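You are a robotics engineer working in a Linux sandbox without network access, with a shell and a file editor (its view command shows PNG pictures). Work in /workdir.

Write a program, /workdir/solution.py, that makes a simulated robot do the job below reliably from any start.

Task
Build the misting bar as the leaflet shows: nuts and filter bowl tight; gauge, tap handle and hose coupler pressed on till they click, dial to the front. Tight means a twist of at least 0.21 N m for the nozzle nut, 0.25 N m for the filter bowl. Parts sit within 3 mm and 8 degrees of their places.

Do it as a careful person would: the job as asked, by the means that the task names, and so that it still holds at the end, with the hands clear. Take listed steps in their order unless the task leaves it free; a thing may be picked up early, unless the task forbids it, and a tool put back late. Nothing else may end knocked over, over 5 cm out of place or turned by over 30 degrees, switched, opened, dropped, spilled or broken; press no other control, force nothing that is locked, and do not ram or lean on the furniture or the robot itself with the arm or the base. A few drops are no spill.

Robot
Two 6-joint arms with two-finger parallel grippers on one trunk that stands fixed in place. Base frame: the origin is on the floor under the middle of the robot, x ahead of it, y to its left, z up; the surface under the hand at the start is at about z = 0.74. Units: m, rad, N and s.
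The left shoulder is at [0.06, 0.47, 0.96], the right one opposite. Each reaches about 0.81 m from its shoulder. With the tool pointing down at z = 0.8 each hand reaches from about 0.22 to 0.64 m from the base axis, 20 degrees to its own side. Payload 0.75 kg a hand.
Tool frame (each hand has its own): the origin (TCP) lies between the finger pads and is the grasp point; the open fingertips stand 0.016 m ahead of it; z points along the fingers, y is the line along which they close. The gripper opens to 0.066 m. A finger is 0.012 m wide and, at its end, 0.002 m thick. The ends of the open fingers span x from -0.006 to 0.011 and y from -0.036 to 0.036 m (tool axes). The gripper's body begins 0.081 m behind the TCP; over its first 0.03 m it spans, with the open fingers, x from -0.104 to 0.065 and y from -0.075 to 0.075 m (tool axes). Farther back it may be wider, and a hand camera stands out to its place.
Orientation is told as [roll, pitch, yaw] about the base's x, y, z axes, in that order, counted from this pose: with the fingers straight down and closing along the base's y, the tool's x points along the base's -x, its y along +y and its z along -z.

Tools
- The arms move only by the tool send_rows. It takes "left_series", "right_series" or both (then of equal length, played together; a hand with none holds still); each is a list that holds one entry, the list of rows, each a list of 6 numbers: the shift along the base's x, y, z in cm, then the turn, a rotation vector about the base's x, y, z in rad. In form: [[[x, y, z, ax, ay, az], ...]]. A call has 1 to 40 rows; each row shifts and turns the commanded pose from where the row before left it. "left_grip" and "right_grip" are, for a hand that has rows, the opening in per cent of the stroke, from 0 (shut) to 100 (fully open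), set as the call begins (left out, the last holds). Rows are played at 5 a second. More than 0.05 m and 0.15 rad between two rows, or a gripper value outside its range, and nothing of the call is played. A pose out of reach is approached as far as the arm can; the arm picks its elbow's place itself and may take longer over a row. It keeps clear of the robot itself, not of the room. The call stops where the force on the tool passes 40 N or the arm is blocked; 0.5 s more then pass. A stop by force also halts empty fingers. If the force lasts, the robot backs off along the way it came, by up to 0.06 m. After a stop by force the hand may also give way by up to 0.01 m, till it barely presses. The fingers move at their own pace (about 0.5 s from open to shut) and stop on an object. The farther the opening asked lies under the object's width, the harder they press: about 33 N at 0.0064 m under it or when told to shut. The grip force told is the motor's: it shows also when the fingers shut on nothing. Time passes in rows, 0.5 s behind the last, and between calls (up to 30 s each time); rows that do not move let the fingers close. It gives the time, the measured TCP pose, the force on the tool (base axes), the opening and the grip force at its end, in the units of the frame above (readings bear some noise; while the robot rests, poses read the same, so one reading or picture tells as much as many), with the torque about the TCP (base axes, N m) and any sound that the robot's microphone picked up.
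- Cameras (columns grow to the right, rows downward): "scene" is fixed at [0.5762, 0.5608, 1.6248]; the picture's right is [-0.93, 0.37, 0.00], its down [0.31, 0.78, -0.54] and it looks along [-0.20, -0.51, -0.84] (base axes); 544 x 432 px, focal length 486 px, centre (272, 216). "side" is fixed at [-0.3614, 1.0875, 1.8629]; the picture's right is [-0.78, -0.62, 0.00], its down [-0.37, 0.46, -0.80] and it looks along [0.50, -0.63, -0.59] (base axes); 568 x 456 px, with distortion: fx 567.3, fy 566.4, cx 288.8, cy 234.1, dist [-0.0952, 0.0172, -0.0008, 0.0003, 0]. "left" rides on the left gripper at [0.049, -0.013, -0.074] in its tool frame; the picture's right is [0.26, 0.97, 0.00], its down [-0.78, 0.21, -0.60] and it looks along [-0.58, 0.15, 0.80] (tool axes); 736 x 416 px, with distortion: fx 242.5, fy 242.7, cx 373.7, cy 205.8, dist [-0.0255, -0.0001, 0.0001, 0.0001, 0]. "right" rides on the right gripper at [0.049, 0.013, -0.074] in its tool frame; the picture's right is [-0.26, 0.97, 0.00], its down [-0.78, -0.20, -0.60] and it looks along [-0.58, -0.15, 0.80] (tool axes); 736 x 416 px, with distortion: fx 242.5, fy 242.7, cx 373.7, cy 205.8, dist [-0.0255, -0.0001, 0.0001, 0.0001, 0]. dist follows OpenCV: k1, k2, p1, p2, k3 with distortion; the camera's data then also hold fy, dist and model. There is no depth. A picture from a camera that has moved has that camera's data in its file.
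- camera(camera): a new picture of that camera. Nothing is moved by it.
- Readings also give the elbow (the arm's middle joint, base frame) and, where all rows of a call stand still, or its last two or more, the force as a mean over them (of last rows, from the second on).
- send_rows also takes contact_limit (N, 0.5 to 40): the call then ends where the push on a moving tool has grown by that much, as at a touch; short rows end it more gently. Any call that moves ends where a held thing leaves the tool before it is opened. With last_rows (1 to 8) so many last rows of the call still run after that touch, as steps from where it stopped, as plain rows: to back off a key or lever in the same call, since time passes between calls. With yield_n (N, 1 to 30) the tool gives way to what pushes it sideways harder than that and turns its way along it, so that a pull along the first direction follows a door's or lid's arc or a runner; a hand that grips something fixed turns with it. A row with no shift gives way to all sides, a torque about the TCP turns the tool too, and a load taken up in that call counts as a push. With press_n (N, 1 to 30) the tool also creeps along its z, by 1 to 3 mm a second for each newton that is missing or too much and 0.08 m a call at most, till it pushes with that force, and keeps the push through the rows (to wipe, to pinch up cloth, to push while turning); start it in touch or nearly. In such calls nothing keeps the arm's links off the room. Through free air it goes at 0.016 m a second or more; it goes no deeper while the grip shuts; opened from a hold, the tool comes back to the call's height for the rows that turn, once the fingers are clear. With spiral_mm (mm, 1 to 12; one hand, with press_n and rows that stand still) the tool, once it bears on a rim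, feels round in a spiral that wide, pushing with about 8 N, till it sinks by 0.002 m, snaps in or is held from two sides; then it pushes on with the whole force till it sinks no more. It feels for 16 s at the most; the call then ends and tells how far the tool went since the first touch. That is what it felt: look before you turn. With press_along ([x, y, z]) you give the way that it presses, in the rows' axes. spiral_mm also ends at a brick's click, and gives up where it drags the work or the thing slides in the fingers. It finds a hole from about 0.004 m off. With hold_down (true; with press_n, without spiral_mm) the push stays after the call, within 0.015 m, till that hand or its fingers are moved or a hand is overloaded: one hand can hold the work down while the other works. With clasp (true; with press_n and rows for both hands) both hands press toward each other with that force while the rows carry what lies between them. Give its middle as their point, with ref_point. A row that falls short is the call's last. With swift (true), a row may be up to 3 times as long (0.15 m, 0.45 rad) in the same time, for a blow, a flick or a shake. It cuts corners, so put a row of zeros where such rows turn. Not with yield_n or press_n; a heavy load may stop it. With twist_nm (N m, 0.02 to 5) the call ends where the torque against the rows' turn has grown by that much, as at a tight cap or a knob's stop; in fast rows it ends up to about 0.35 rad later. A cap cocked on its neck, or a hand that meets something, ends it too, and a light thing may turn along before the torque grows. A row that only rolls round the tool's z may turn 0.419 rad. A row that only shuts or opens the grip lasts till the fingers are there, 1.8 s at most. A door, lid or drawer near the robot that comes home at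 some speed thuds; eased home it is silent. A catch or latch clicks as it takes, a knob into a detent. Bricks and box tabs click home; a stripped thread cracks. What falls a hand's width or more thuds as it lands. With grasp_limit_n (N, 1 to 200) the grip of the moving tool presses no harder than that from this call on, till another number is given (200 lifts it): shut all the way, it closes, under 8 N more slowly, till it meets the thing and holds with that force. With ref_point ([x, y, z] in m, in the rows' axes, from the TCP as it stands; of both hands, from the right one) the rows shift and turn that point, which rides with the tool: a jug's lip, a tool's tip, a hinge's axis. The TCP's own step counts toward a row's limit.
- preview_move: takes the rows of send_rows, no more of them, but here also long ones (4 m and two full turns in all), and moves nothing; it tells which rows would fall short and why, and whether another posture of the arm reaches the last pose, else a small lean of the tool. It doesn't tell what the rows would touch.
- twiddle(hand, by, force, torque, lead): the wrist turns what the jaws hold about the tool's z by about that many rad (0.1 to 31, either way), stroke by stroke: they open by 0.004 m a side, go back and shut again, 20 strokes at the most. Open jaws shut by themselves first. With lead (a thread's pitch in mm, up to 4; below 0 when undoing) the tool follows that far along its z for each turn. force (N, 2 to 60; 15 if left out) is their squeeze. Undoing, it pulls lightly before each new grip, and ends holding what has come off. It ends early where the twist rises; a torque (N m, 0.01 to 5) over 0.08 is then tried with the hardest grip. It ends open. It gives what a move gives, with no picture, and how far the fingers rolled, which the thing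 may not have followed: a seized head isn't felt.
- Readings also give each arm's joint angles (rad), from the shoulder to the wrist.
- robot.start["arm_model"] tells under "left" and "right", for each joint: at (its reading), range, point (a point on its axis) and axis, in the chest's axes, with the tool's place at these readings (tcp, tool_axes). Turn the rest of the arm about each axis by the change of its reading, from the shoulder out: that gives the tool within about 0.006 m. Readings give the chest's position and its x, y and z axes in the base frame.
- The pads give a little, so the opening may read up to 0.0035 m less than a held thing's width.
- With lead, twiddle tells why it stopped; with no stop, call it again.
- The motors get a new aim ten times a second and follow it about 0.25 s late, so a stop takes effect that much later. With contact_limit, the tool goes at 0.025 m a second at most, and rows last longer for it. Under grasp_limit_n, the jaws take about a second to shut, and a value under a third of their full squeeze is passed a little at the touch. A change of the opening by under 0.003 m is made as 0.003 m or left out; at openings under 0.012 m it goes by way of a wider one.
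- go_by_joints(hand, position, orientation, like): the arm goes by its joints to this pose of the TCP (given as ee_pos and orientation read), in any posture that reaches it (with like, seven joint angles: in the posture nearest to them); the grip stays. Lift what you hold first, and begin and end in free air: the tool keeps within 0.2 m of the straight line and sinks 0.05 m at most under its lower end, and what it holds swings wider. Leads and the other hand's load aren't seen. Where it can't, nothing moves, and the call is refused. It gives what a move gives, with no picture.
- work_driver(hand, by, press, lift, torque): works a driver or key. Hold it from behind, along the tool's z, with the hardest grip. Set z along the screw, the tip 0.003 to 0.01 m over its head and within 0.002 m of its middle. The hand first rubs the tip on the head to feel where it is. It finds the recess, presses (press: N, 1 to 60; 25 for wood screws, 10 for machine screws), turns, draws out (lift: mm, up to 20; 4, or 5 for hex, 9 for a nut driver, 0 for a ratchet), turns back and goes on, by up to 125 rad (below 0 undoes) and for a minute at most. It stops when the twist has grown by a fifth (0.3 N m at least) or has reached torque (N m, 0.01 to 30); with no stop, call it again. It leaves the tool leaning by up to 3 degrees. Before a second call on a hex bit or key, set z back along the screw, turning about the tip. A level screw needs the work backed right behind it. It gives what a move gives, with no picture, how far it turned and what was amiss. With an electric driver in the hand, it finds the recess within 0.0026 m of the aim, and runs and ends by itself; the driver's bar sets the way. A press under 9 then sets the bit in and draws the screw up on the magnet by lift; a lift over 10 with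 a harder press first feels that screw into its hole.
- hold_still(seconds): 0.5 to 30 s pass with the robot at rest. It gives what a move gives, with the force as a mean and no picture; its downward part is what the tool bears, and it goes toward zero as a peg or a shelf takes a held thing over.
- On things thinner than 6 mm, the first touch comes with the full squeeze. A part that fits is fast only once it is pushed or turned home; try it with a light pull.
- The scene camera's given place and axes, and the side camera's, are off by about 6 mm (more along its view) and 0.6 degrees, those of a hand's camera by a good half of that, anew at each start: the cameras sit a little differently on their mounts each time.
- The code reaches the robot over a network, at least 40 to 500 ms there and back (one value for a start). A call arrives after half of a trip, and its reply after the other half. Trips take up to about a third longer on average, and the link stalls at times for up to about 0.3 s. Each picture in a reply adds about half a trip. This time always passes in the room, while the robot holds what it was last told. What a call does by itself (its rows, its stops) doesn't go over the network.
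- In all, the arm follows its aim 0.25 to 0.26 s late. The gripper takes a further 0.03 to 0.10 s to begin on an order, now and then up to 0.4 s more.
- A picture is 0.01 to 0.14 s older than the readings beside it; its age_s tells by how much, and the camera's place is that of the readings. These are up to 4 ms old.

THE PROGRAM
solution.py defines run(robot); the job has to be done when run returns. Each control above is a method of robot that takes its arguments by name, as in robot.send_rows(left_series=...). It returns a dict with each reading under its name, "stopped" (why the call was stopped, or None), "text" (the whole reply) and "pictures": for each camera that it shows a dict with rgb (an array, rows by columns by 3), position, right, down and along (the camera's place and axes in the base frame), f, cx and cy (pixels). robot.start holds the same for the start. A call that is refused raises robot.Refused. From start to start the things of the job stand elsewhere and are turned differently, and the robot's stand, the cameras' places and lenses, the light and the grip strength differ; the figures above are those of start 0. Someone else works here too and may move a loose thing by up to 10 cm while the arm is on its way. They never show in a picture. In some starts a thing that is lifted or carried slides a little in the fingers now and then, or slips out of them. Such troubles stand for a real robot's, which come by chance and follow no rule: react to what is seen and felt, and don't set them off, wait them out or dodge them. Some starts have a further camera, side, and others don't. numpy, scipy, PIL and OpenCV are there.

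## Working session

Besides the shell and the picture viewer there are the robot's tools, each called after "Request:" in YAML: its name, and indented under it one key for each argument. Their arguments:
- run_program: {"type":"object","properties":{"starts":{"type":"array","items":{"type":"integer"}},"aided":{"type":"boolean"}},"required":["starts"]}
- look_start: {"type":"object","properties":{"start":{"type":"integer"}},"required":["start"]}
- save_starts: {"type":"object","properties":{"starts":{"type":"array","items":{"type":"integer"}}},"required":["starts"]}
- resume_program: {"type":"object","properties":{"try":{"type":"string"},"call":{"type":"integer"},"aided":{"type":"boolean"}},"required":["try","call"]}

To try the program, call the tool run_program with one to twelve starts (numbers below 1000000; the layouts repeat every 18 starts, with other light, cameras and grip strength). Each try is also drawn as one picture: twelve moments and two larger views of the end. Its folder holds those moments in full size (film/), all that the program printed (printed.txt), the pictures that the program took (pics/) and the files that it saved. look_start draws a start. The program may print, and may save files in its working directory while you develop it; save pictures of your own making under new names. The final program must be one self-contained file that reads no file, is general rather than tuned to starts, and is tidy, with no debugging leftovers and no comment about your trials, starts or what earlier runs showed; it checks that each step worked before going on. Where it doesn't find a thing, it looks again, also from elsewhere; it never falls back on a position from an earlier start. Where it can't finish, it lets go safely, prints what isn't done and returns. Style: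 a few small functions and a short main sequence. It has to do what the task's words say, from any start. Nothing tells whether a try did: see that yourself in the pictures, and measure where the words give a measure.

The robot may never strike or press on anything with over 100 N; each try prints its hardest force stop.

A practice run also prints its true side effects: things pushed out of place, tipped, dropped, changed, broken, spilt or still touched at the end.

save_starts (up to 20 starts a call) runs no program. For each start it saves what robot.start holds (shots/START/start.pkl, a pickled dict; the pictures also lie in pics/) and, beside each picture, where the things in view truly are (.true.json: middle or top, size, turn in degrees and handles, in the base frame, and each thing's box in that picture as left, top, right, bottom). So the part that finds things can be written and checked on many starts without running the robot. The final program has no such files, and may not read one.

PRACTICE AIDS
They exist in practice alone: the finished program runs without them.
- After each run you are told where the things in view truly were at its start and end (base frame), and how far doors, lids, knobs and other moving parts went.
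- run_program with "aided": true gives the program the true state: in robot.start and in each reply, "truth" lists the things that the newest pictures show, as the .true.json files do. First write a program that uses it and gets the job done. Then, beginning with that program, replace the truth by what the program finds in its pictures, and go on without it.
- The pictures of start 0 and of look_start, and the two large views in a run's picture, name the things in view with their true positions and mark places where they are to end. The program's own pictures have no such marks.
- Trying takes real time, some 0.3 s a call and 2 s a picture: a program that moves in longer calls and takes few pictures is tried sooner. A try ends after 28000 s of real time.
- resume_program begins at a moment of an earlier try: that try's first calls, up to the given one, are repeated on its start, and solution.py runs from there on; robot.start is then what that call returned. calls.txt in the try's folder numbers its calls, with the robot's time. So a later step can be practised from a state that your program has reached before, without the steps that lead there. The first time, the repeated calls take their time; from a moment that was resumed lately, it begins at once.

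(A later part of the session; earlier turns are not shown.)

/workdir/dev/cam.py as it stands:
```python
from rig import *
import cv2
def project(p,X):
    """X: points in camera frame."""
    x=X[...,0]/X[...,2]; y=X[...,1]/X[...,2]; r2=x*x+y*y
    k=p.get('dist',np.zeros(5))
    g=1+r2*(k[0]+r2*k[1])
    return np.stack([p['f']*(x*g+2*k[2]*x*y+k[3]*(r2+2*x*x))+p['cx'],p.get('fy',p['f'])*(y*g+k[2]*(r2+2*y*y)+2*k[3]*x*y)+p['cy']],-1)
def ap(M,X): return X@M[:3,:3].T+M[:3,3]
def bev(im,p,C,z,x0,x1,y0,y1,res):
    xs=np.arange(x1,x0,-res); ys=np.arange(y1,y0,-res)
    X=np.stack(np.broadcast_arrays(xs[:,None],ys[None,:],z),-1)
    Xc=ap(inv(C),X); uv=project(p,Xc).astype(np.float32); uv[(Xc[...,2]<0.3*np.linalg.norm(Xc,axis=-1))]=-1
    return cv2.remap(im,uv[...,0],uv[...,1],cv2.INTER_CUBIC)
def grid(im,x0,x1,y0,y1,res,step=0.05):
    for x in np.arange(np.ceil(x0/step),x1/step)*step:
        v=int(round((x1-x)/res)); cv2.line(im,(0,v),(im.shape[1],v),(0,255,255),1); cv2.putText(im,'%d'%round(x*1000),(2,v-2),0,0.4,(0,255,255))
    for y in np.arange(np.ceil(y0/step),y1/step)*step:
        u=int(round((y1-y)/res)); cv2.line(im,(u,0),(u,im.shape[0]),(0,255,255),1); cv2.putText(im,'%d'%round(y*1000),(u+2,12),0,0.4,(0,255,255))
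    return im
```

Request:
run_program:
  starts: [2,9,11,12]
  aided: true

```text
start 2: the program ran to its end; ended at 224 s after 181 calls; force stops 0; side effects: none; picture: runs/006_start2/film.png
truly, at the start (base frame, m): misting manifold middle [0.495, -0.08, 0.78], turned -90.0 degrees; tip strainer middle [0.346, 0.163, 0.762], turned -74.0 degrees; misting nozzle middle [0.324, 0.311, 0.76], turned 91.0 degrees; tip strainer middle [0.512, 0.241, 0.762], turned 154.0 degrees; misting nozzle middle [0.6, 0.232, 0.76], turned 37.0 degrees; tip strainer middle [0.596, 0.184, 0.762], turned -159.0 degrees; misting nozzle middle [0.319, 0.27, 0.76], turned -158.0 degrees; tip strainer middle [0.473, 0.238, 0.76], turned 67.0 degrees; misting nozzle middle [0.519, 0.298, 0.756], turned 173.0 degrees; sealing ring middle [0.465, -0.38, 0.759], turned -90.0 degrees; filter screen middle [0.52, -0.542, 0.767], turned 62.0 degrees; nozzle nut middle [0.315, 0.21, 0.761], turned -162.0 degrees; nozzle nut middle [0.434, 0.313, 0.761], turned 25.0 degrees; nozzle nut middle [0.49, 0.322, 0.761], turned -90.0 degrees; nozzle nut middle [0.599, 0.292, 0.761], turned 12.0 degrees; filter bowl middle [0.324, -0.367, 0.776], turned 178.0 degrees
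truly, at the end (base frame, m): misting manifold middle [0.495, -0.08, 0.78], turned -90.0 degrees; tip strainer middle [0.346, 0.163, 0.762], turned -74.0 degrees; misting nozzle middle [0.324, 0.311, 0.76], turned 91.0 degrees; tip strainer middle [0.512, 0.241, 0.762], turned 154.0 degrees; misting nozzle middle [0.6, 0.232, 0.76], turned 37.0 degrees; tip strainer middle [0.596, 0.184, 0.762], turned -159.0 degrees; misting nozzle middle [0.319, 0.27, 0.76], turned -158.0 degrees; tip strainer middle [0.473, 0.238, 0.76], turned 67.0 degrees; misting nozzle middle [0.519, 0.298, 0.756], turned 173.0 degrees; sealing ring middle [0.465, -0.38, 0.759], turned -90.0 degrees; filter screen middle [0.52, -0.542, 0.767], turned 62.0 degrees; nozzle nut middle [0.315, 0.21, 0.761], turned -162.0 degrees; nozzle nut middle [0.434, 0.313, 0.761], turned 25.0 degrees; nozzle nut middle [0.49, 0.322, 0.761], turned -90.0 degrees; nozzle nut middle [0.599, 0.292, 0.761], turned 12.0 degrees; filter bowl middle [0.324, -0.367, 0.776], turned 178.0 degrees

start 9: the program ran to its end; ended at 268 s after 181 calls; force stops 0; side effects: none; picture: runs/006_start9/film.png
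truly, at the start (base frame, m): misting manifold middle [0.495, -0.03, 0.78], turned -90.0 degrees; tip strainer middle [0.418, 0.211, 0.762], turned -122.0 degrees; misting nozzle middle [0.426, 0.288, 0.759], turned 146.0 degrees; tip strainer middle [0.451, 0.386, 0.762], turned 41.0 degrees; misting nozzle middle [0.375, 0.214, 0.76], turned -175.0 degrees; tip strainer middle [0.429, 0.338, 0.762], turned 107.0 degrees; misting nozzle middle [0.319, 0.29, 0.76], turned -62.0 degrees; tip strainer middle [0.352, 0.334, 0.762], turned 8.0 degrees; misting nozzle middle [0.34, 0.404, 0.76], turned 32.0 degrees; sealing ring middle [0.465, -0.33, 0.759], turned -90.0 degrees; filter screen middle [0.542, -0.514, 0.767], turned -149.0 degrees; nozzle nut middle [0.312, 0.215, 0.761], turned 33.0 degrees; nozzle nut middle [0.597, 0.325, 0.761], turned -111.0 degrees; nozzle nut middle [0.58, 0.404, 0.761], turned -156.0 degrees; nozzle nut middle [0.387, 0.395, 0.761], turned 136.0 degrees; filter bowl middle [0.293, -0.27, 0.776], turned 143.0 degrees
truly, at the end (base frame, m): misting manifold middle [0.495, -0.03, 0.78], turned -90.0 degrees; tip strainer middle [0.418, 0.211, 0.762], turned -122.0 degrees; misting nozzle middle [0.426, 0.288, 0.759], turned 146.0 degrees; tip strainer middle [0.451, 0.386, 0.762], turned 41.0 degrees; misting nozzle middle [0.375, 0.214, 0.76], turned -175.0 degrees; tip strainer middle [0.429, 0.338, 0.762], turned 107.0 degrees; misting nozzle middle [0.319, 0.29, 0.76], turned -62.0 degrees; tip strainer middle [0.352, 0.334, 0.762], turned 8.0 degrees; misting nozzle middle [0.34, 0.404, 0.76], turned 32.0 degrees; sealing ring middle [0.465, -0.33, 0.759], turned -90.0 degrees; filter screen middle [0.542, -0.514, 0.767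], turned -149.0 degrees; nozzle nut middle [0.312, 0.215, 0.761], turned 33.0 degrees; nozzle nut middle [0.597, 0.325, 0.761], turned -111.0 degrees; nozzle nut middle [0.58, 0.404, 0.761], turned -156.0 degrees; nozzle nut middle [0.387, 0.395, 0.761], turned 136.0 degrees; filter bowl middle [0.293, -0.27, 0.776], turned 143.0 degrees

start 11: the program ran to its end; ended at 223 s after 181 calls; force stops 0; side effects: none; picture: runs/006_start11/film.png
truly, at the start (base frame, m): misting manifold middle [0.495, 0.02, 0.78], turned -90.0 degrees; tip strainer middle [0.533, 0.429, 0.762], turned -46.0 degrees; misting nozzle middle [0.565, 0.396, 0.756], turned 0.0 degrees; tip strainer middle [0.494, 0.337, 0.76], turned 172.0 degrees; misting nozzle middle [0.427, 0.443, 0.76], turned 175.0 degrees; tip strainer middle [0.579, 0.331, 0.762], turned 108.0 degrees; misting nozzle middle [0.486, 0.419, 0.76], turned 135.0 degrees; tip strainer middle [0.578, 0.266, 0.762], turned 79.0 degrees; misting nozzle middle [0.532, 0.338, 0.759], turned -97.0 degrees; sealing ring middle [0.465, -0.28, 0.759], turned -90.0 degrees; filter screen middle [0.544, -0.455, 0.753], turned 180.0 degrees; nozzle nut middle [0.302, 0.253, 0.761], turned 77.0 degrees; nozzle nut middle [0.317, 0.346, 0.761], turned 8.0 degrees; nozzle nut middle [0.318, 0.405, 0.761], turned 96.0 degrees; nozzle nut middle [0.375, 0.436, 0.761], turned -176.0 degrees; filter bowl middle [0.31, -0.254, 0.776], turned 138.0 degrees
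truly, at the end (base frame, m): misting manifold middle [0.495, 0.02, 0.78], turned -90.0 degrees; tip strainer middle [0.533, 0.429, 0.762], turned -46.0 degrees; misting nozzle middle [0.565, 0.396, 0.756], turned 0.0 degrees; tip strainer middle [0.494, 0.337, 0.76], turned 172.0 degrees; misting nozzle middle [0.427, 0.443, 0.76], turned 175.0 degrees; tip strainer middle [0.579, 0.331, 0.762], turned 108.0 degrees; misting nozzle middle [0.486, 0.419, 0.76], turned 135.0 degrees; tip strainer middle [0.578, 0.266, 0.762], turned 79.0 degrees; misting nozzle middle [0.532, 0.338, 0.759], turned -97.0 degrees; sealing ring middle [0.465, -0.28, 0.759], turned -90.0 degrees; filter screen middle [0.544, -0.455, 0.753], turned 180.0 degrees; nozzle nut middle [0.302, 0.253, 0.761], turned 77.0 degrees; nozzle nut middle [0.317, 0.346, 0.761], turned 8.0 degrees; nozzle nut middle [0.318, 0.405, 0.761], turned 96.0 degrees; nozzle nut middle [0.375, 0.436, 0.761], turned -176.0 degrees; filter bowl middle [0.31, -0.254, 0.776], turned 138.0 degrees

start 12: the program ran to its end; ended at 243 s after 181 calls; force stops 0; side effects: none; picture: runs/006_start12/film.png
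truly, at the start (base frame, m): misting manifold middle [0.495, -0.08, 0.78], turned -90.0 degrees; tip strainer middle [0.41, 0.353, 0.762], turned 176.0 degrees; misting nozzle middle [0.426, 0.3, 0.756], turned -169.0 degrees; tip strainer middle [0.594, 0.183, 0.762], turned -65.0 degrees; misting nozzle middle [0.503, 0.288, 0.76], turned 99.0 degrees; tip strainer middle [0.386, 0.237, 0.762], turned -1.0 degrees; misting nozzle middle [0.312, 0.264, 0.76], turned 38.0 degrees; tip strainer middle [0.55, 0.205, 0.765], turned -90.0 degrees; misting nozzle middle [0.37, 0.291, 0.76], turned -63.0 degrees; sealing ring middle [0.465, -0.38, 0.759], turned -90.0 degrees; filter screen middle [0.538, -0.504, 0.775], turned 43.0 degrees; nozzle nut middle [0.555, 0.326, 0.761], turned -59.0 degrees; nozzle nut middle [0.599, 0.268, 0.761], turned 35.0 degrees; nozzle nut middle [0.369, 0.159, 0.761], turned -103.0 degrees; nozzle nut middle [0.302, 0.312, 0.761], turned -159.0 degrees; filter bowl middle [0.323, -0.432, 0.776], turned -41.0 degrees
truly, at the end (base frame, m): misting manifold middle [0.495, -0.08, 0.78], turned -90.0 degrees; tip strainer middle [0.41, 0.353, 0.762], turned 176.0 degrees; misting nozzle middle [0.426, 0.3, 0.756], turned -169.0 degrees; tip strainer middle [0.594, 0.183, 0.762], turned -65.0 degrees; misting nozzle middle [0.503, 0.288, 0.76], turned 99.0 degrees; tip strainer middle [0.386, 0.237, 0.762], turned -1.0 degrees; misting nozzle middle [0.312, 0.264, 0.76], turned 38.0 degrees; tip strainer middle [0.55, 0.205, 0.765], turned -90.0 degrees; misting nozzle middle [0.37, 0.291, 0.76], turned -63.0 degrees; sealing ring middle [0.465, -0.38, 0.759], turned -90.0 degrees; filter screen middle [0.538, -0.504, 0.775],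 turned 43.0 degrees; nozzle nut middle [0.555, 0.326, 0.761], turned -59.0 degrees; nozzle nut middle [0.599, 0.268, 0.761], turned 35.0 degrees; nozzle nut middle [0.369, 0.159, 0.761], turned -103.0 degrees; nozzle nut middle [0.302, 0.312, 0.761], turned -159.0 degrees; filter bowl middle [0.323, -0.432, 0.776], turned -41.0 degrees
```

```bash
cd /workdir; ls; ls dev tmp runs; wc -l dev/*.py; cat dev/kin.py dev/rig.py
```

```text
dev
pics
runs
shots
solution.py
start0
tmp
dev:
__pycache__
ba.py
cam.py
data.py
geo.py
kin.py
rig.py
show.py
tools.py
vis.py

runs:
002_start0
003_start4
003_start7
004_start4
005_start4
006_start11
006_start12
006_start2
006_start9

tmp:
a.png
b.png
ba1.pkl
ba2.pkl
ba3.pkl
kd.pkl
t1.py
t2.py
t3.py
t4.py
t5.py
t6.py
   24 dev/ba.py
   20 dev/cam.py
   21 dev/data.py
   30 dev/geo.py
   41 dev/kin.py
   43 dev/rig.py
    7 dev/show.py
   14 dev/tools.py
  164 dev/vis.py
  364 total
import numpy as np
from scipy.spatial.transform import Rotation as Rot
R0=np.diag([-1.,1,-1])
def ori(rpy): return Rot.from_euler('xyz',rpy).as_matrix()@R0
def Rx(a): c,s=np.cos(a),np.sin(a); return np.array([[1,0,0],[0,c,-s],[0,s,c]])
def Ry(a): c,s=np.cos(a),np.sin(a); return np.array([[c,0,s],[0,1,0],[-s,0,c]])
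def Rz(a): c,s=np.cos(a),np.sin(a); return np.array([[c,-s,0],[s,c,0],[0,0,1]])
def rv(w): return Rot.from_rotvec(w).as_matrix()
def lg(R): return Rot.from_matrix(R).as_rotvec()
def T(R=np.eye(3),p=(0,0,0)):
    M=np.eye(4); M[:3,:3]=R; M[:3,3]=p; return M
def inv(M): return T(M[:3,:3].T,-M[:3,:3].T@M[:3,3])
SIDE={'left':1,'right':-1}
L1=np.array([0.06,0,0.3]); L2=0.3; L3=0.2
def canon(h,q7):
    q=np.array(q7,float)[[0,1,3,4,5,6]]; s=-SIDE[h]
    return q*np.array([s,1,1,s,1,s])
def fk(h,q,full=False):
    S=np.array([0.06,0.47*SIDE[h],0.96])
    A=Rz(q[0]); B=A@Ry(q[1]); E=S+B@L1; C=B@Ry(q[2]); W=E+C[:,2]*L2
    D=C@Rz(q[3]); F=D@Ry(q[4]); G=F@Rz(q[5]); P=W+G[:,2]*L3
    if full: return T(G,P),np.array([S,S,E,W,W,W]),np.array([[0,0,1],A[:,1],B[:,1],C[:,2],D[:,1],F[:,2]])
    return T(G,P)
def jac(h,q):
    M,P,A=fk(h,q,True)
    return np.vstack([np.cross(A,M[:3,3]-P).T,A.T])
def ik(h,M):
    S=np.array([0.06,0.47*SIDE[h],0.96])
    w=M[:3,3]-M[:3,2]*L3-S
    a=np.linalg.norm(L1); d=np.linalg.norm(w); off=np.arctan2(L1[0],L1[2])
    c=(d*d-a*a-L2*L2)/(2*a*L2)
    if c>1: return None
    e=np.arccos(c)
    q0=np.arctan2(w[1],w[0]); q1=np.arctan2(np.hypot(w[0],w[1]),w[2])-np.arctan2(L2*np.sin(e),a+L2*np.cos(e))-off
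    q2=e+off
    Rw=(Rz(q0)@Ry(q1+q2)).T@M[:3,:3]
    return np.array([q0,q1,q2,np.arctan2(Rw[1,2],Rw[0,2]),np.arccos(np.clip(Rw[2,2],-1,1)),np.arctan2(Rw[2,1],-Rw[2,0])])
def reach(h,M):
    return np.linalg.norm(M[:3,3]-M[:3,2]*L3-np.array([0.06,0.47*SIDE[h],0.96]))
def pose(r,h): return T(ori(r[h+'_orientation']),r[h+'_ee_pos'])
def campose(p): return T(np.array([p['right'],p['down'],p['along']]).T,p['position'])
"""Development harness: logging wrapper and plain moves."""
import pickle, numpy as np, time
from kin import *
np.set_printoptions(precision=4,suppress=True,linewidth=170)
def strip(r):
    r=dict(r); r['pictures']={c:{k:v for k,v in p.items() if k!='rgb'} for c,p in r.get('pictures',{}).items()}; return r
class Logged:
    def __init__(s,robot):
        s._r=robot; s.start=robot.start; s.Refused=robot.Refused; s._f=open('log.pkl','wb'); s.n=0
        s._put('start',{},robot.start)
    def _put(s,name,kw,r): pickle.dump((name,kw,strip(r)),s._f); s._f.flush()
    def __getattr__(s,name):
        f=getattr(s._r,name)
        def g(**kw):
            r=f(**kw); s.n+=1; s._put(name,kw,r); return r
        return g
def readlog(d):
    import glob
    out=[]; f=open(d+'/log.pkl','rb')
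    while True:
        try: out.append(pickle.load(f))
        except Exception: break
    files={c:sorted(glob.glob(d+f'/pics/*_{c}.png'),key=lambda p:int(p.split('/')[-1].split('_')[0])) for c in('left','right','scene','side')}
    for n,kw,r in out:
        for c,p in r['pictures'].items(): p['file']=files[c].pop(0) if files[c] else None
    return out
class Plain:
    def __init__(s,robot):
        s.r=robot; s.cmd={h:pose(robot.start,h) for h in SIDE}; s.last=robot.start
    def rows(s,h,M,step=0.03,turn=0.12):
        d=M[:3,3]-s.cmd[h][:3,3]; w=lg(M[:3,:3]@s.cmd[h][:3,:3].T)
        n=max(1,int(np.ceil(max(np.linalg.norm(d)/step,np.linalg.norm(w)/turn))))
        return [list(d/n*100)+list(w/n)]*n
    def move(s,h,M,step=0.03,turn=0.12,rest=0,grip=None,**k):
        rows=s.rows(h,M,step,turn)+[[0]*6]*rest
        if grip is not None: k[h+'_grip']=grip
        for i in range(0,len(rows),40):
            r=s.r.send_rows(**{h+'_series':[rows[i:i+40]]},**k)
        s.cmd[h]=M; s.last=r
        return r
    def pic(s,h): return s.r.camera(camera=h)['pictures'][h]
def tool(p,yaw=0,tilt=0,roll=0):
    return T(Rz(yaw)@Ry(-tilt)@Rx(roll)@R0,p)
```

```bash
cd /workdir; cat dev/vis.py dev/geo.py dev/data.py; cat solution.py
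```

```text
from cam import *
from dataclasses import dataclass
OPP=np.array([[.2,.2,.2],[.8,-.8,0],[.4,.4,-.8]],np.float32)
MAT=(95,135,142)
def unit(v): return v/np.maximum(np.linalg.norm(v,axis=-1,keepdims=True),1e-12)
class Shape:
    """Convex solids: boxes (half sizes) and cone frusta (lower radius, upper radius, half height)."""
    def __init__(s,solids):
        s.round=np.array([k[0] for k in solids],bool); s.pose=np.array([k[1] for k in solids])
        s.size=np.array([k[2] for k in solids],float); s.rgb=np.array([k[3] for k in solids],float)
        s.solids=solids
        s.radius=np.where(s.round,np.hypot(s.size[:,:2].max(1),s.size[:,2]),np.linalg.norm(s.size,axis=1))
    def at(s,M): return Shape([(a,M@b,c,d) for a,b,c,d in s.solids])
    def __add__(s,o): return Shape(s.solids+o.solids)
def box(c,size,rgb): return [(False,T(p=np.array(c)/1e3),np.array(size)/2e3,rgb)]
def cone(c,z0,z1,d0,d1,rgb,axis=None):
    R=np.eye(3) if axis is None else {'x':Ry(np.pi/2),'y':Rx(-np.pi/2)}[axis]
    p=np.array([*c,0][:3])+R[:,2]*(z0+z1)/2
    return [(True,T(R,p/1e3),np.array([d0,d1,abs(z1-z0)])/2e3,rgb)]
def cast(S,o,D):
    """Nearest solid, distance and normal along unit rays D from o."""
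    v=S.pose[:,:3,3]-o; dist=np.linalg.norm(v,axis=1)
    lim=np.where(dist>S.radius,np.sqrt(np.maximum(dist**2-S.radius**2,0)),-np.inf)
    i,j=np.nonzero(D@v.T>=lim)
    R=S.pose[:,:3,:3]; p=np.einsum('jab,ja->jb',R,-v)[j]; d=np.einsum('kab,ka->kb',R[j],D[i])
    d=np.where(np.abs(d)<1e-9,1e-9,d); z=S.size[j]; rnd=S.round[j]
    ta=(-np.sign(d)*z-p)/d; tb=(np.sign(d)*z-p)/d
    face=np.where(rnd,2,ta.argmax(1)); k=np.arange(len(i)); t=ta[k,face]
    ok=t<tb.min(1)
    n=np.zeros_like(d); n[k,face]=-np.sign(d[k,face])
    s=(z[:,1]-z[:,0])/(2*z[:,2]); r=(z[:,0]+z[:,1])/2+s*p[:,2]
    A=d[:,0]**2+d[:,1]**2-(s*d[:,2])**2; B=p[:,0]*d[:,0]+p[:,1]*d[:,1]-s*d[:,2]*r; C=p[:,0]**2+p[:,1]**2-r*r
    cap=(A*t+2*B)*t+C<=0; disc=B*B-A*C
    tw=(-B-np.sqrt(np.maximum(disc,0)))/A
    wall=rnd&~cap&(disc>0)&(tw>=t)&(tw<=tb[:,2])
    t=np.where(wall,tw,t); ok=np.where(rnd,cap|wall,ok)&(t>0)
    w=(p+t[:,None]*d)[wall]; n[wall]=unit(np.c_[unit(w[:,:2]),-s[wall]])
    k=k[ok][np.argsort(-t[ok])]
    who=np.full(len(D),-1); far=np.full(len(D),9.); N=np.zeros((len(D),3))
    who[i[k]]=j[k]; far[i[k]]=t[k]; N[i[k]]=np.einsum('kab,kb->ka',R[j[k]],n[k])
    return who,far,N
def shade(S,who,N): return S.rgb[who]*(0.75+0.25*N[:,2:])
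class View:
    def __init__(s,p,rgb,C):
        s.p=p; s.C=C; s.h,s.w=rgb.shape[:2]
        f=cv2.GaussianBlur(rgb.astype(np.float32),(0,0),0.7)
        r,g,b=f.transpose(2,0,1); teal=(g>1.12*r)&(b>1.1*r)&(np.abs(b-g)<0.22*g)&(g>45)&(g<2*r)
        s.gain=np.array(MAT)/np.median(f[teal],0) if teal.sum()>2000 else np.ones(3)
        s.rgb=f*s.gain.astype(np.float32); s.raw=rgb; s.opp=s.rgb@OPP.T
        s.free=np.ones((s.h,s.w),np.uint8)
    def px(s,X,C=None):
        Y=ap(inv(s.C if C is None else C),X)
        uv=project(s.p,np.concatenate([Y[...,:2],np.maximum(Y[...,2:],1e-3)],-1))
        return np.where(Y[...,2:]>0.4*np.linalg.norm(Y,axis=-1,keepdims=True),uv,-999.)
    def rays(s,uv):
        p=s.p; xy=(uv-[p['cx'],p['cy']])/[p['f'],p.get('fy',p['f'])]; g=xy.copy()
        for _ in range(6):
            g=g+xy-(project(p,np.c_[g,np.ones(len(g))])-[p['cx'],p['cy']])/[p['f'],p.get('fy',p['f'])]
        return unit(np.c_[g,np.ones(len(g))])@s.C[:3,:3].T
    def sample(s,im,uv):
        u=uv.reshape(-1,2).astype(np.float32); n=len(u); u=np.pad(u,((0,-n%1024),(0,0))).reshape(-1,1024,2)
        out=cv2.remap(im,u[...,0],u[...,1],cv2.INTER_LINEAR)
        return out.reshape(-1,*im.shape[2:])[:n].reshape(*uv.shape[:-1],*im.shape[2:])
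def render(S,V,step=1,roi=None):
    x0,y0,x1,y1=roi or (0,0,V.w,V.h)
    g=np.stack(np.meshgrid(np.arange(x0,x1,step),np.arange(y0,y1,step)),-1); uv=g.reshape(-1,2).astype(float)
    out=[]
    for k in range(0,len(uv),30000):
        who,far,N=cast(S,V.C[:3,3],V.rays(uv[k:k+30000])); out.append(np.where(who[:,None]>=0,shade(S,who,N),0))
    return np.concatenate(out).reshape(*g.shape[:2],3)
def local(S,j,U):
    z=S.size[j]; r=(z[:,0]+z[:,1])/2+(z[:,1]-z[:,0])/2*U[:,2]
    P=U*np.where(S.round[j,None],np.c_[r,r,z[:,2]],z)
    return np.einsum('kab,kb->ka',S.pose[j,:3,:3],P)+S.pose[j,:3,3]
def outline(S,o,gap):
    """Unit coordinates of points on the solids' edges and limbs, and of their next neighbours."""
    J,U,W=[],[],[]
    for j,(rnd,M,z,_) in enumerate(S.solids):
        e=(o-M[:3,3])@M[:3,:3]; parts=[]
        step=gap*max(np.linalg.norm(e)-0.5*S.radius[j],0.1)
        line=lambda half:(lambda n:(np.arange(n)+.5)*2/n-1)(max(1,int(2*half/step)))
        if rnd:
            for side in((1,) if z[2]<2e-4 else (-1,1)):
                a=line(max(np.pi*z[max(side,0)],4*step))*np.pi
                parts.append([np.c_[np.cos(b),np.sin(b),0*a+side] for b in(a,a+1e-3)])
            c=((z[0]+z[1])/2+(z[1]-z[0])/(2*z[2])*e[2])/np.hypot(e[0],e[1])
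            if abs(c)<1 and z[2]>step/4:
                t=line(z[2])
                for a in np.arctan2(e[1],e[0])+np.arccos(c)*np.array([-1,1]):
                    parts.append([np.c_[0*t+np.cos(a),0*t+np.sin(a),b] for b in(t,t+1e-3)])
        else:
            for k in range(2 if z[2]<2e-4 else 3):
                t=line(z[k]); m,n=(k+1)%3,(k+2)%3
                for a in(-1,1):
                    for b in(-1,1):
                        if (a*e[m]>z[m] or b*e[n]>z[n]) and not(z[2]<2e-4 and (b,a)[k]<0):
                            parts.append([np.roll(np.c_[c,0*t+a,0*t+b],k,1) for c in(t,t+1e-3)])
        for u,w in parts: J.append(np.full(len(u),j)); U.append(u); W.append(w)
    return np.concatenate(J),np.concatenate(U),np.concatenate(W)
def edges(S,V,others=None,gap=0.025):
    """Visible edge points of S, their picture normals and the colour step expected across them."""
    o=V.C[:3,3]; j,U,W=outline(S,o,gap); X=local(S,j,U); uv=V.px(X)
    ok=V.sample(V.free,uv)>0; j,U,W,X,uv=j[ok],U[ok],W[ok],X[ok],uv[ok]
    n=unit(V.px(local(S,j,W))-uv)[:,::-1]*[1,-1]
    A=S if others is None else S+others
    who,far,N=cast(A,o,V.rays(np.r_[uv-0.8*n,uv+0.8*n]))
    col=(shade(A,who,N)@OPP.T).reshape(2,-1,3); who=who.reshape(2,-1); far=far.reshape(2,-1)-np.linalg.norm(X-o,axis=1)
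    step=col[1]-col[0]
    ok=((who==j)&(np.abs(far)<0.008)).any(0)&((far>-0.002)|(who==j)).all(0)&(who>=0).all(0)&(np.linalg.norm(step,axis=1)>14)
    return dict(j=j[ok],U=U[ok],X=X[ok],n=n[ok],step=step[ok])
def search(V,uv,n,step,span):
    """Offset along n of the colour step most like the expected one, and a weight for it."""
    t=np.arange(-span-2,span+3); P=uv[:,None]+t[:,None]*n[:,None]; tan=n[:,None,::-1]*[1,-1]
    prof=sum(V.sample(V.opp,P+k*tan) for k in(-1,0,1))/3; free=V.sample(V.free,P)>0
    g=prof[:,2:]-prof[:,:-2]; along=np.einsum('ktc,kc->kt',g,unit(step)); size=np.linalg.norm(g,axis=2)
    s=np.maximum(along,0)**2/(size+1e-6)*(free[:,2:]&free[:,:-2])
    peak=(size[:,1:-1]>=size[:,2:])&(size[:,1:-1]>=size[:,:-2])
    want=0.5*np.linalg.norm(step,axis=1)[:,None]
    good=np.minimum(s[:,1:-1]/want,1)*peak*(along[:,1:-1]>0.6*size[:,1:-1])
    b=(good*np.exp(-0.5*(t[2:-2]/span)**2)).argmax(1); k=np.arange(len(b))
    l,c,r=size[k,b],size[k,b+1],size[k,b+2]
    w=np.where((good[k,b]>0.2)&(c>4),np.minimum(c/15,1),0)
    return t[b+2]+np.clip(0.5*(l-r)/np.minimum(l-2*c+r,-1e-6),-.5,.5),w
def twist(x,c):
    """Shift x[:3] and turn x[3:] about the point c."""
    R=rv(x[3:]); return T(R,c+x[:3]-R@c)
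def slope(V,X,n,c):
    """Change of the points' picture offsets along n with a twist about c."""
    uv=V.px(X); g=np.stack([((V.px(X+1e-5*e)-uv)*n).sum(1)/1e-5 for e in np.eye(3)],1)
    return np.c_[g,np.cross(X-c,g)]
def localise(S,V,spans=(12,8,5,3,3),sig=(0.01,0.05),others=None):
    C0=V.C.copy(); c=C0[:3,3]; prior=np.diag(np.repeat(1/np.array(sig)**2,3))
    for it,span in enumerate(spans):
        if it in(0,2,4): E=edges(S,V,others)
        if len(E['X'])<10: return None
        uv=V.px(E['X']); d,w=search(V,uv,E['n'],E['step'],span)
        J=-slope(V,E['X'],E['n'],c); x=np.zeros(6)
        x0=np.r_[V.C[:3,3]-c,lg(V.C[:3,:3]@C0[:3,:3].T)]
        for sc in(span/2,span/3,span/4,span/5):
            r=d-J@x; k=w/(1+(r/sc)**2)**2/(2*sc)**2
            H=J.T@(J*k[:,None])+prior; x=np.linalg.solve(H,J.T@(k*d)-prior@x0)
        V.C=twist(x,c)@V.C
    r=d-J@x; good=(w>0)&(np.abs(r)<1.0)
    E.update(d=d,w=w,hit=uv+d[:,None]*E['n'],good=good,r=r,H=H)
    return E
def overlay(V,E,s=2,roi=None):
    im=cv2.resize(V.raw[...,::-1],None,fx=s,fy=s,interpolation=cv2.INTER_CUBIC)
    for e in(E if isinstance(E,list) else [E]):
        uv=V.px(e['X']); good=e.get('good',np.ones(len(uv),bool))
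        for p,g in zip(uv,good): cv2.circle(im,tuple(np.round(((p+.5)*s-.5)*8).astype(int)),8,(0,255,0) if g else (0,0,255),-1,cv2.LINE_AA,3)
    if roi: im=im[int(roi[1]*s):int(roi[3]*s),int(roi[0]*s):int(roi[2]*s)]
    return cv2.rotate(im,cv2.ROTATE_180) if V.w==736 else im
def coarse(S,V,cands):
    """The candidate camera pose under which the model's colours best match the picture."""
    g=np.stack(np.meshgrid(np.arange(-40,V.w+40,5.),np.arange(-40,V.h+40,5.)),-1).reshape(-1,2)
    D=V.rays(g); who,far,N=cast(S,V.C[:3,3],D); X=V.C[:3,3]+far[:,None]*D
    rng=np.random.default_rng(0); keep=np.concatenate([rng.permutation(np.nonzero(m)[0])[:n] for m,n in((who==0,200),(who==1,400),(who>1,600))])
    X=X[keep]; col=shade(S,who[keep],N[keep])@OPP.T; im=cv2.GaussianBlur(V.opp,(0,0),1.5)
    sc=[]
    for C in cands:
        uv=V.px(X,C); f=V.sample(V.free,uv)>0
        e=(((V.sample(im,uv)-col)/[22,12,12])**2).sum(1)
        sc.append(((np.exp(-e/2)-0.4)*f).sum())
    return cands[int(np.argmax(sc))],max(sc)/len(X)
from vis import *
TABLE=(118,122,122); WHITE=(215,215,213); STEEL=(170,168,172); LABEL=(45,110,42); ORANGE=(215,100,35); BLUE=(35,75,195)
BLACK=(42,42,45); BRASS=(165,130,35); HOLE=(70,70,70); RED=(200,50,45); GREEN=(60,160,70); YELLOW=(200,170,40)
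G=dict(mx0=-220,mx1=120,my0=-435,my1=445,mt=8,tx0=-260,pt=4,px=80,py=480,lx=-27,ly=125,lw=15,ll=150,
 pz=24,pd=25,py0=-210,py1=225,o0=195,od=60,obd=28,obz0=38,obz1=44,otd=22,otz=60,ohd=13,osz=46,
 fy=-50,fbd=40,fsd=54,fsz0=36,fsz1=48,ftd=42,ftz=62,fhd=28,
 gy=-120,gbd=26,gbz=42,gtd=20,gtz=56,ghd=9,ty=-165,tbd=32,tbz=42,ttd=20,ttz=48,sx=6,sy=9,sz=60,
 cy=-215,cbd=28,cbz=44,ctd=16,ctz=64,c0=165,c1=45,c2=-140,cw=38,ct=8,cz=42,
 r1y=285,r1w=30,r1l=220,r1z=22,r1h=13,r2y=342,r2w=28,r2l=220,r2z=10,r2h=9,rx=-35,
 ry=-300,rrx=-30,rrg=36,rrw=7,rrl=62,rrz=9,bx=-30,by=-385,bw=30,bz=16)
def bench(G):
    g=type('g',(),G)
    s=box((g.tx0+350,0,-g.mt-10),(700,1400,20),TABLE)
    s+=box(((g.mx0+g.mx1)/2,(g.my0+g.my1)/2,(g.mz-g.mt)/2),(g.mx1-g.mx0,g.my1-g.my0,g.mt+g.mz),MAT)
    s+=box((0,0,g.pt/2),(g.px,g.py,g.pt),(110,150,158))+box((0,0,g.pt),(g.px,g.py,.1),STEEL)+box((g.lx,g.ly,g.pt+.1),(g.lw,g.ll,.2),LABEL)
    s+=cone((0,0,g.pz),g.py0,g.py1,g.pd,g.pd,WHITE,'y')+cone((0,0,g.pz),g.py1,g.py2,g.pd2,g.pd2,WHITE,'y')
    for k in range(4):
        c=(0,g.o0-k*g.od)
        s+=cone(c,g.pz,g.obz1+.2,g.obd-.6,g.obd-.6,WHITE)+cone(c,g.obz1+.2,g.osz,g.obd-.6,g.otd,WHITE)+cone(c,g.obz0,g.obz1,g.obd,g.obd,(ORANGE,BLUE)[k%2])+cone(c,g.osz,g.otz,g.otd,g.otd,WHITE)+cone(c,g.otz,g.otz+.1,g.ohd,g.ohd,HOLE)
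    c=(0,g.fy); s+=cone(c,g.pt+4,g.fsz0,g.fbd,g.fbd,BLACK)+cone(c,g.fsz0,g.fsz1,g.fsd,g.fsd,BLACK)+cone(c,g.fsz1,g.ftz,g.ftd,g.ftd,BLACK)+cone(c,g.ftz,g.ftz+.1,g.fhd,g.fhd,(10,10,10))
    c=(0,g.gy); s+=cone(c,g.pz,g.gbz,g.gbd,g.gbd,WHITE)+cone(c,g.gbz,g.gtz,g.gtd,g.gtd,WHITE)+cone(c,g.gtz,g.gtz+.1,g.ghd,g.ghd,HOLE)
    c=(0,g.ty); s+=cone(c,g.pt+4,g.tbz,g.tbd,g.tbd,BRASS)+cone(c,g.tbz,g.ttz,g.tbd,g.ttd,BRASS)+box((0,g.ty,(g.ttz+g.sz)/2),(g.sx,g.sy,g.sz-g.ttz),(130,130,125))
    c=(0,g.cy); s+=cone(c,g.pt+6,g.cbz,g.cbd,g.cbd,WHITE)+cone(c,g.cbz,g.ctz,g.ctd,g.ctd,BRASS)
    for y in(g.c0,g.c1,g.c2): s+=box((0,y,(g.pt+g.cz)/2),(g.cw,g.ct,g.cz-g.pt),BLACK)
    for y,w,l,z,h in((g.r1y,g.r1w,g.r1l,g.r1z,g.r1h),(g.r2y,g.r2w,g.r2l,g.r2z,g.r2h)):
        s+=box((g.rx,y,z/2),(l,w,z),WHITE)
        for k in range(4): s+=cone((g.rx-90+60*k,y),z,z+.1,h,h,HOLE)
    for k in(-1,1): s+=box((g.rrx+k*g.rrg/2,g.ry,g.rrz/2),(g.rrw,g.rrl,g.rrz),WHITE)
    s+=box((g.bx,g.by,g.bz/2),(g.bw,g.bw,g.bz),WHITE)
    return Shape(s)
from geo import *
def benchpose(log):
    m=[t for t in log[0][2]['truth'] if t['name']=='misting manifold'][0]
    return T(Rz(np.radians(m['yaw']+90)),(m['centre'][0],m['centre'][1],0.748))
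def roughmask(h):
    m=np.ones((416,736),np.uint8)
    poly=[[(0,0),(190,0),(310,270),(305,300),(150,290),(0,305)],[(736,0),(460,0),(415,225),(445,260),(590,180),(736,150)]]
    for P in poly:
        P=np.array(P)
        if h=='left': P[:,0]=725-P[:,0]
        cv2.fillPoly(m,[P],0)
    return m[::-1,::-1].copy()
def views(d):
    log=readlog(d); B=benchpose(log); out=[]; last=log[0][2]
    for n,kw,r in log[1:]:
        if 'clock' in r: last=r
        for h,p in r['pictures'].items():
            V=View(p,cv2.imread(p['file'])[...,::-1],inv(B)@campose(p)); V.hand=h; V.read=V.C.copy(); V.r=last; V.B=B; V.name=p['file']
            if h in SIDE: V.free=roughmask(h)
            out.append(V)
    return out
import sys; sys.path.insert(0,'/workdir/dev')
from rig import *
def run(robot):
    robot=Logged(robot); A=Plain(robot)
    tr=robot.start['truth']
    m=[t for t in tr if t['name']=='misting manifold'][0]['centre']
    rng=np.random.default_rng(int(m[0]*1000+m[1]*100))
    park={'left':tool([0.3,0.5,1.0]),'right':tool([0.3,-0.5,1.0])}
    A.move('right',park['right'])
    def look(h,aim,d0,d1,zmin,tmax=0.7):
        for k in range(3000):
            yaw=rng.uniform(-1.6,1.6); tilt=rng.uniform(-0.25,tmax)
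            M=tool([0,0,0],yaw,tilt)
            d=M[:3,:3]@np.array([-0.28,0.1*SIDE[h],0.955])
            M[:3,3]=aim-d*rng.uniform(d0,d1)-M[:3,:3]@[0.049,-0.013*SIDE[h],-0.074]
            if M[2,3]<zmin or reach(h,M)>0.595 or reach(h,M)<0.27: continue
            q=ik(h,M)
            if abs(q[5])>2.6 or abs(q[3])>1.2 or q[4]<0.4 or M[0,3]>m[0]+0.08: continue
            if min((M@[0.07,y,-0.09,1])[2] for y in(-.08,.08))<0.83: continue
            up=A.cmd[h].copy(); up[2,3]=max(up[2,3],0.87); A.move(h,up,0.045)
            up=M.copy(); up[2,3]=max(up[2,3],0.87); A.move(h,up,0.045,0.14)
            A.move(h,M,rest=1); A.pic(h); return
    for h in SIDE:
        s=SIDE[h]
        for y in(0.33,0.25,0.15,0.08): look(h,np.array([m[0]-0.02,m[1]+y*s,0.77]),0.2,0.28,0.9,0.3)
        A.move(h,tool([m[0]-0.12,m[1]+0.08*s,0.9],-0.3*s,-0.3))
        A.move(h,tool([m[0]-0.13,m[1]+0.08*s,0.83],-0.3*s,-0.3))
        for g in (80,60,40,20,100):
            A.move(h,A.cmd[h],rest=2,grip=g); A.pic(h)
        if h=='left':
            for name in('tip strainer','misting nozzle','nozzle nut'):
                for t in sorted([t for t in tr if t['name']==name],key=lambda t:-t['tilt'])[:2]:
                    for k in range(2): look(h,np.array(t['centre']),0.10,0.15,0.815)
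        else:
            for c in [t['centre'] for t in tr if t['name'] in('filter screen','filter bowl','sealing ring')]+[[m[0]-0.12,m[1]-0.28,0.76],[m[0]-0.03,m[1]-0.385,0.78],[m[0]-0.12,m[1]-0.385,0.76]]:
                for k in range(3): look(h,np.array(c),0.12,0.19,0.855,0.9)
        M=A.cmd[h].copy(); M[2,3]+=0.05; A.move(h,M)
        A.move(h,park[h])
```

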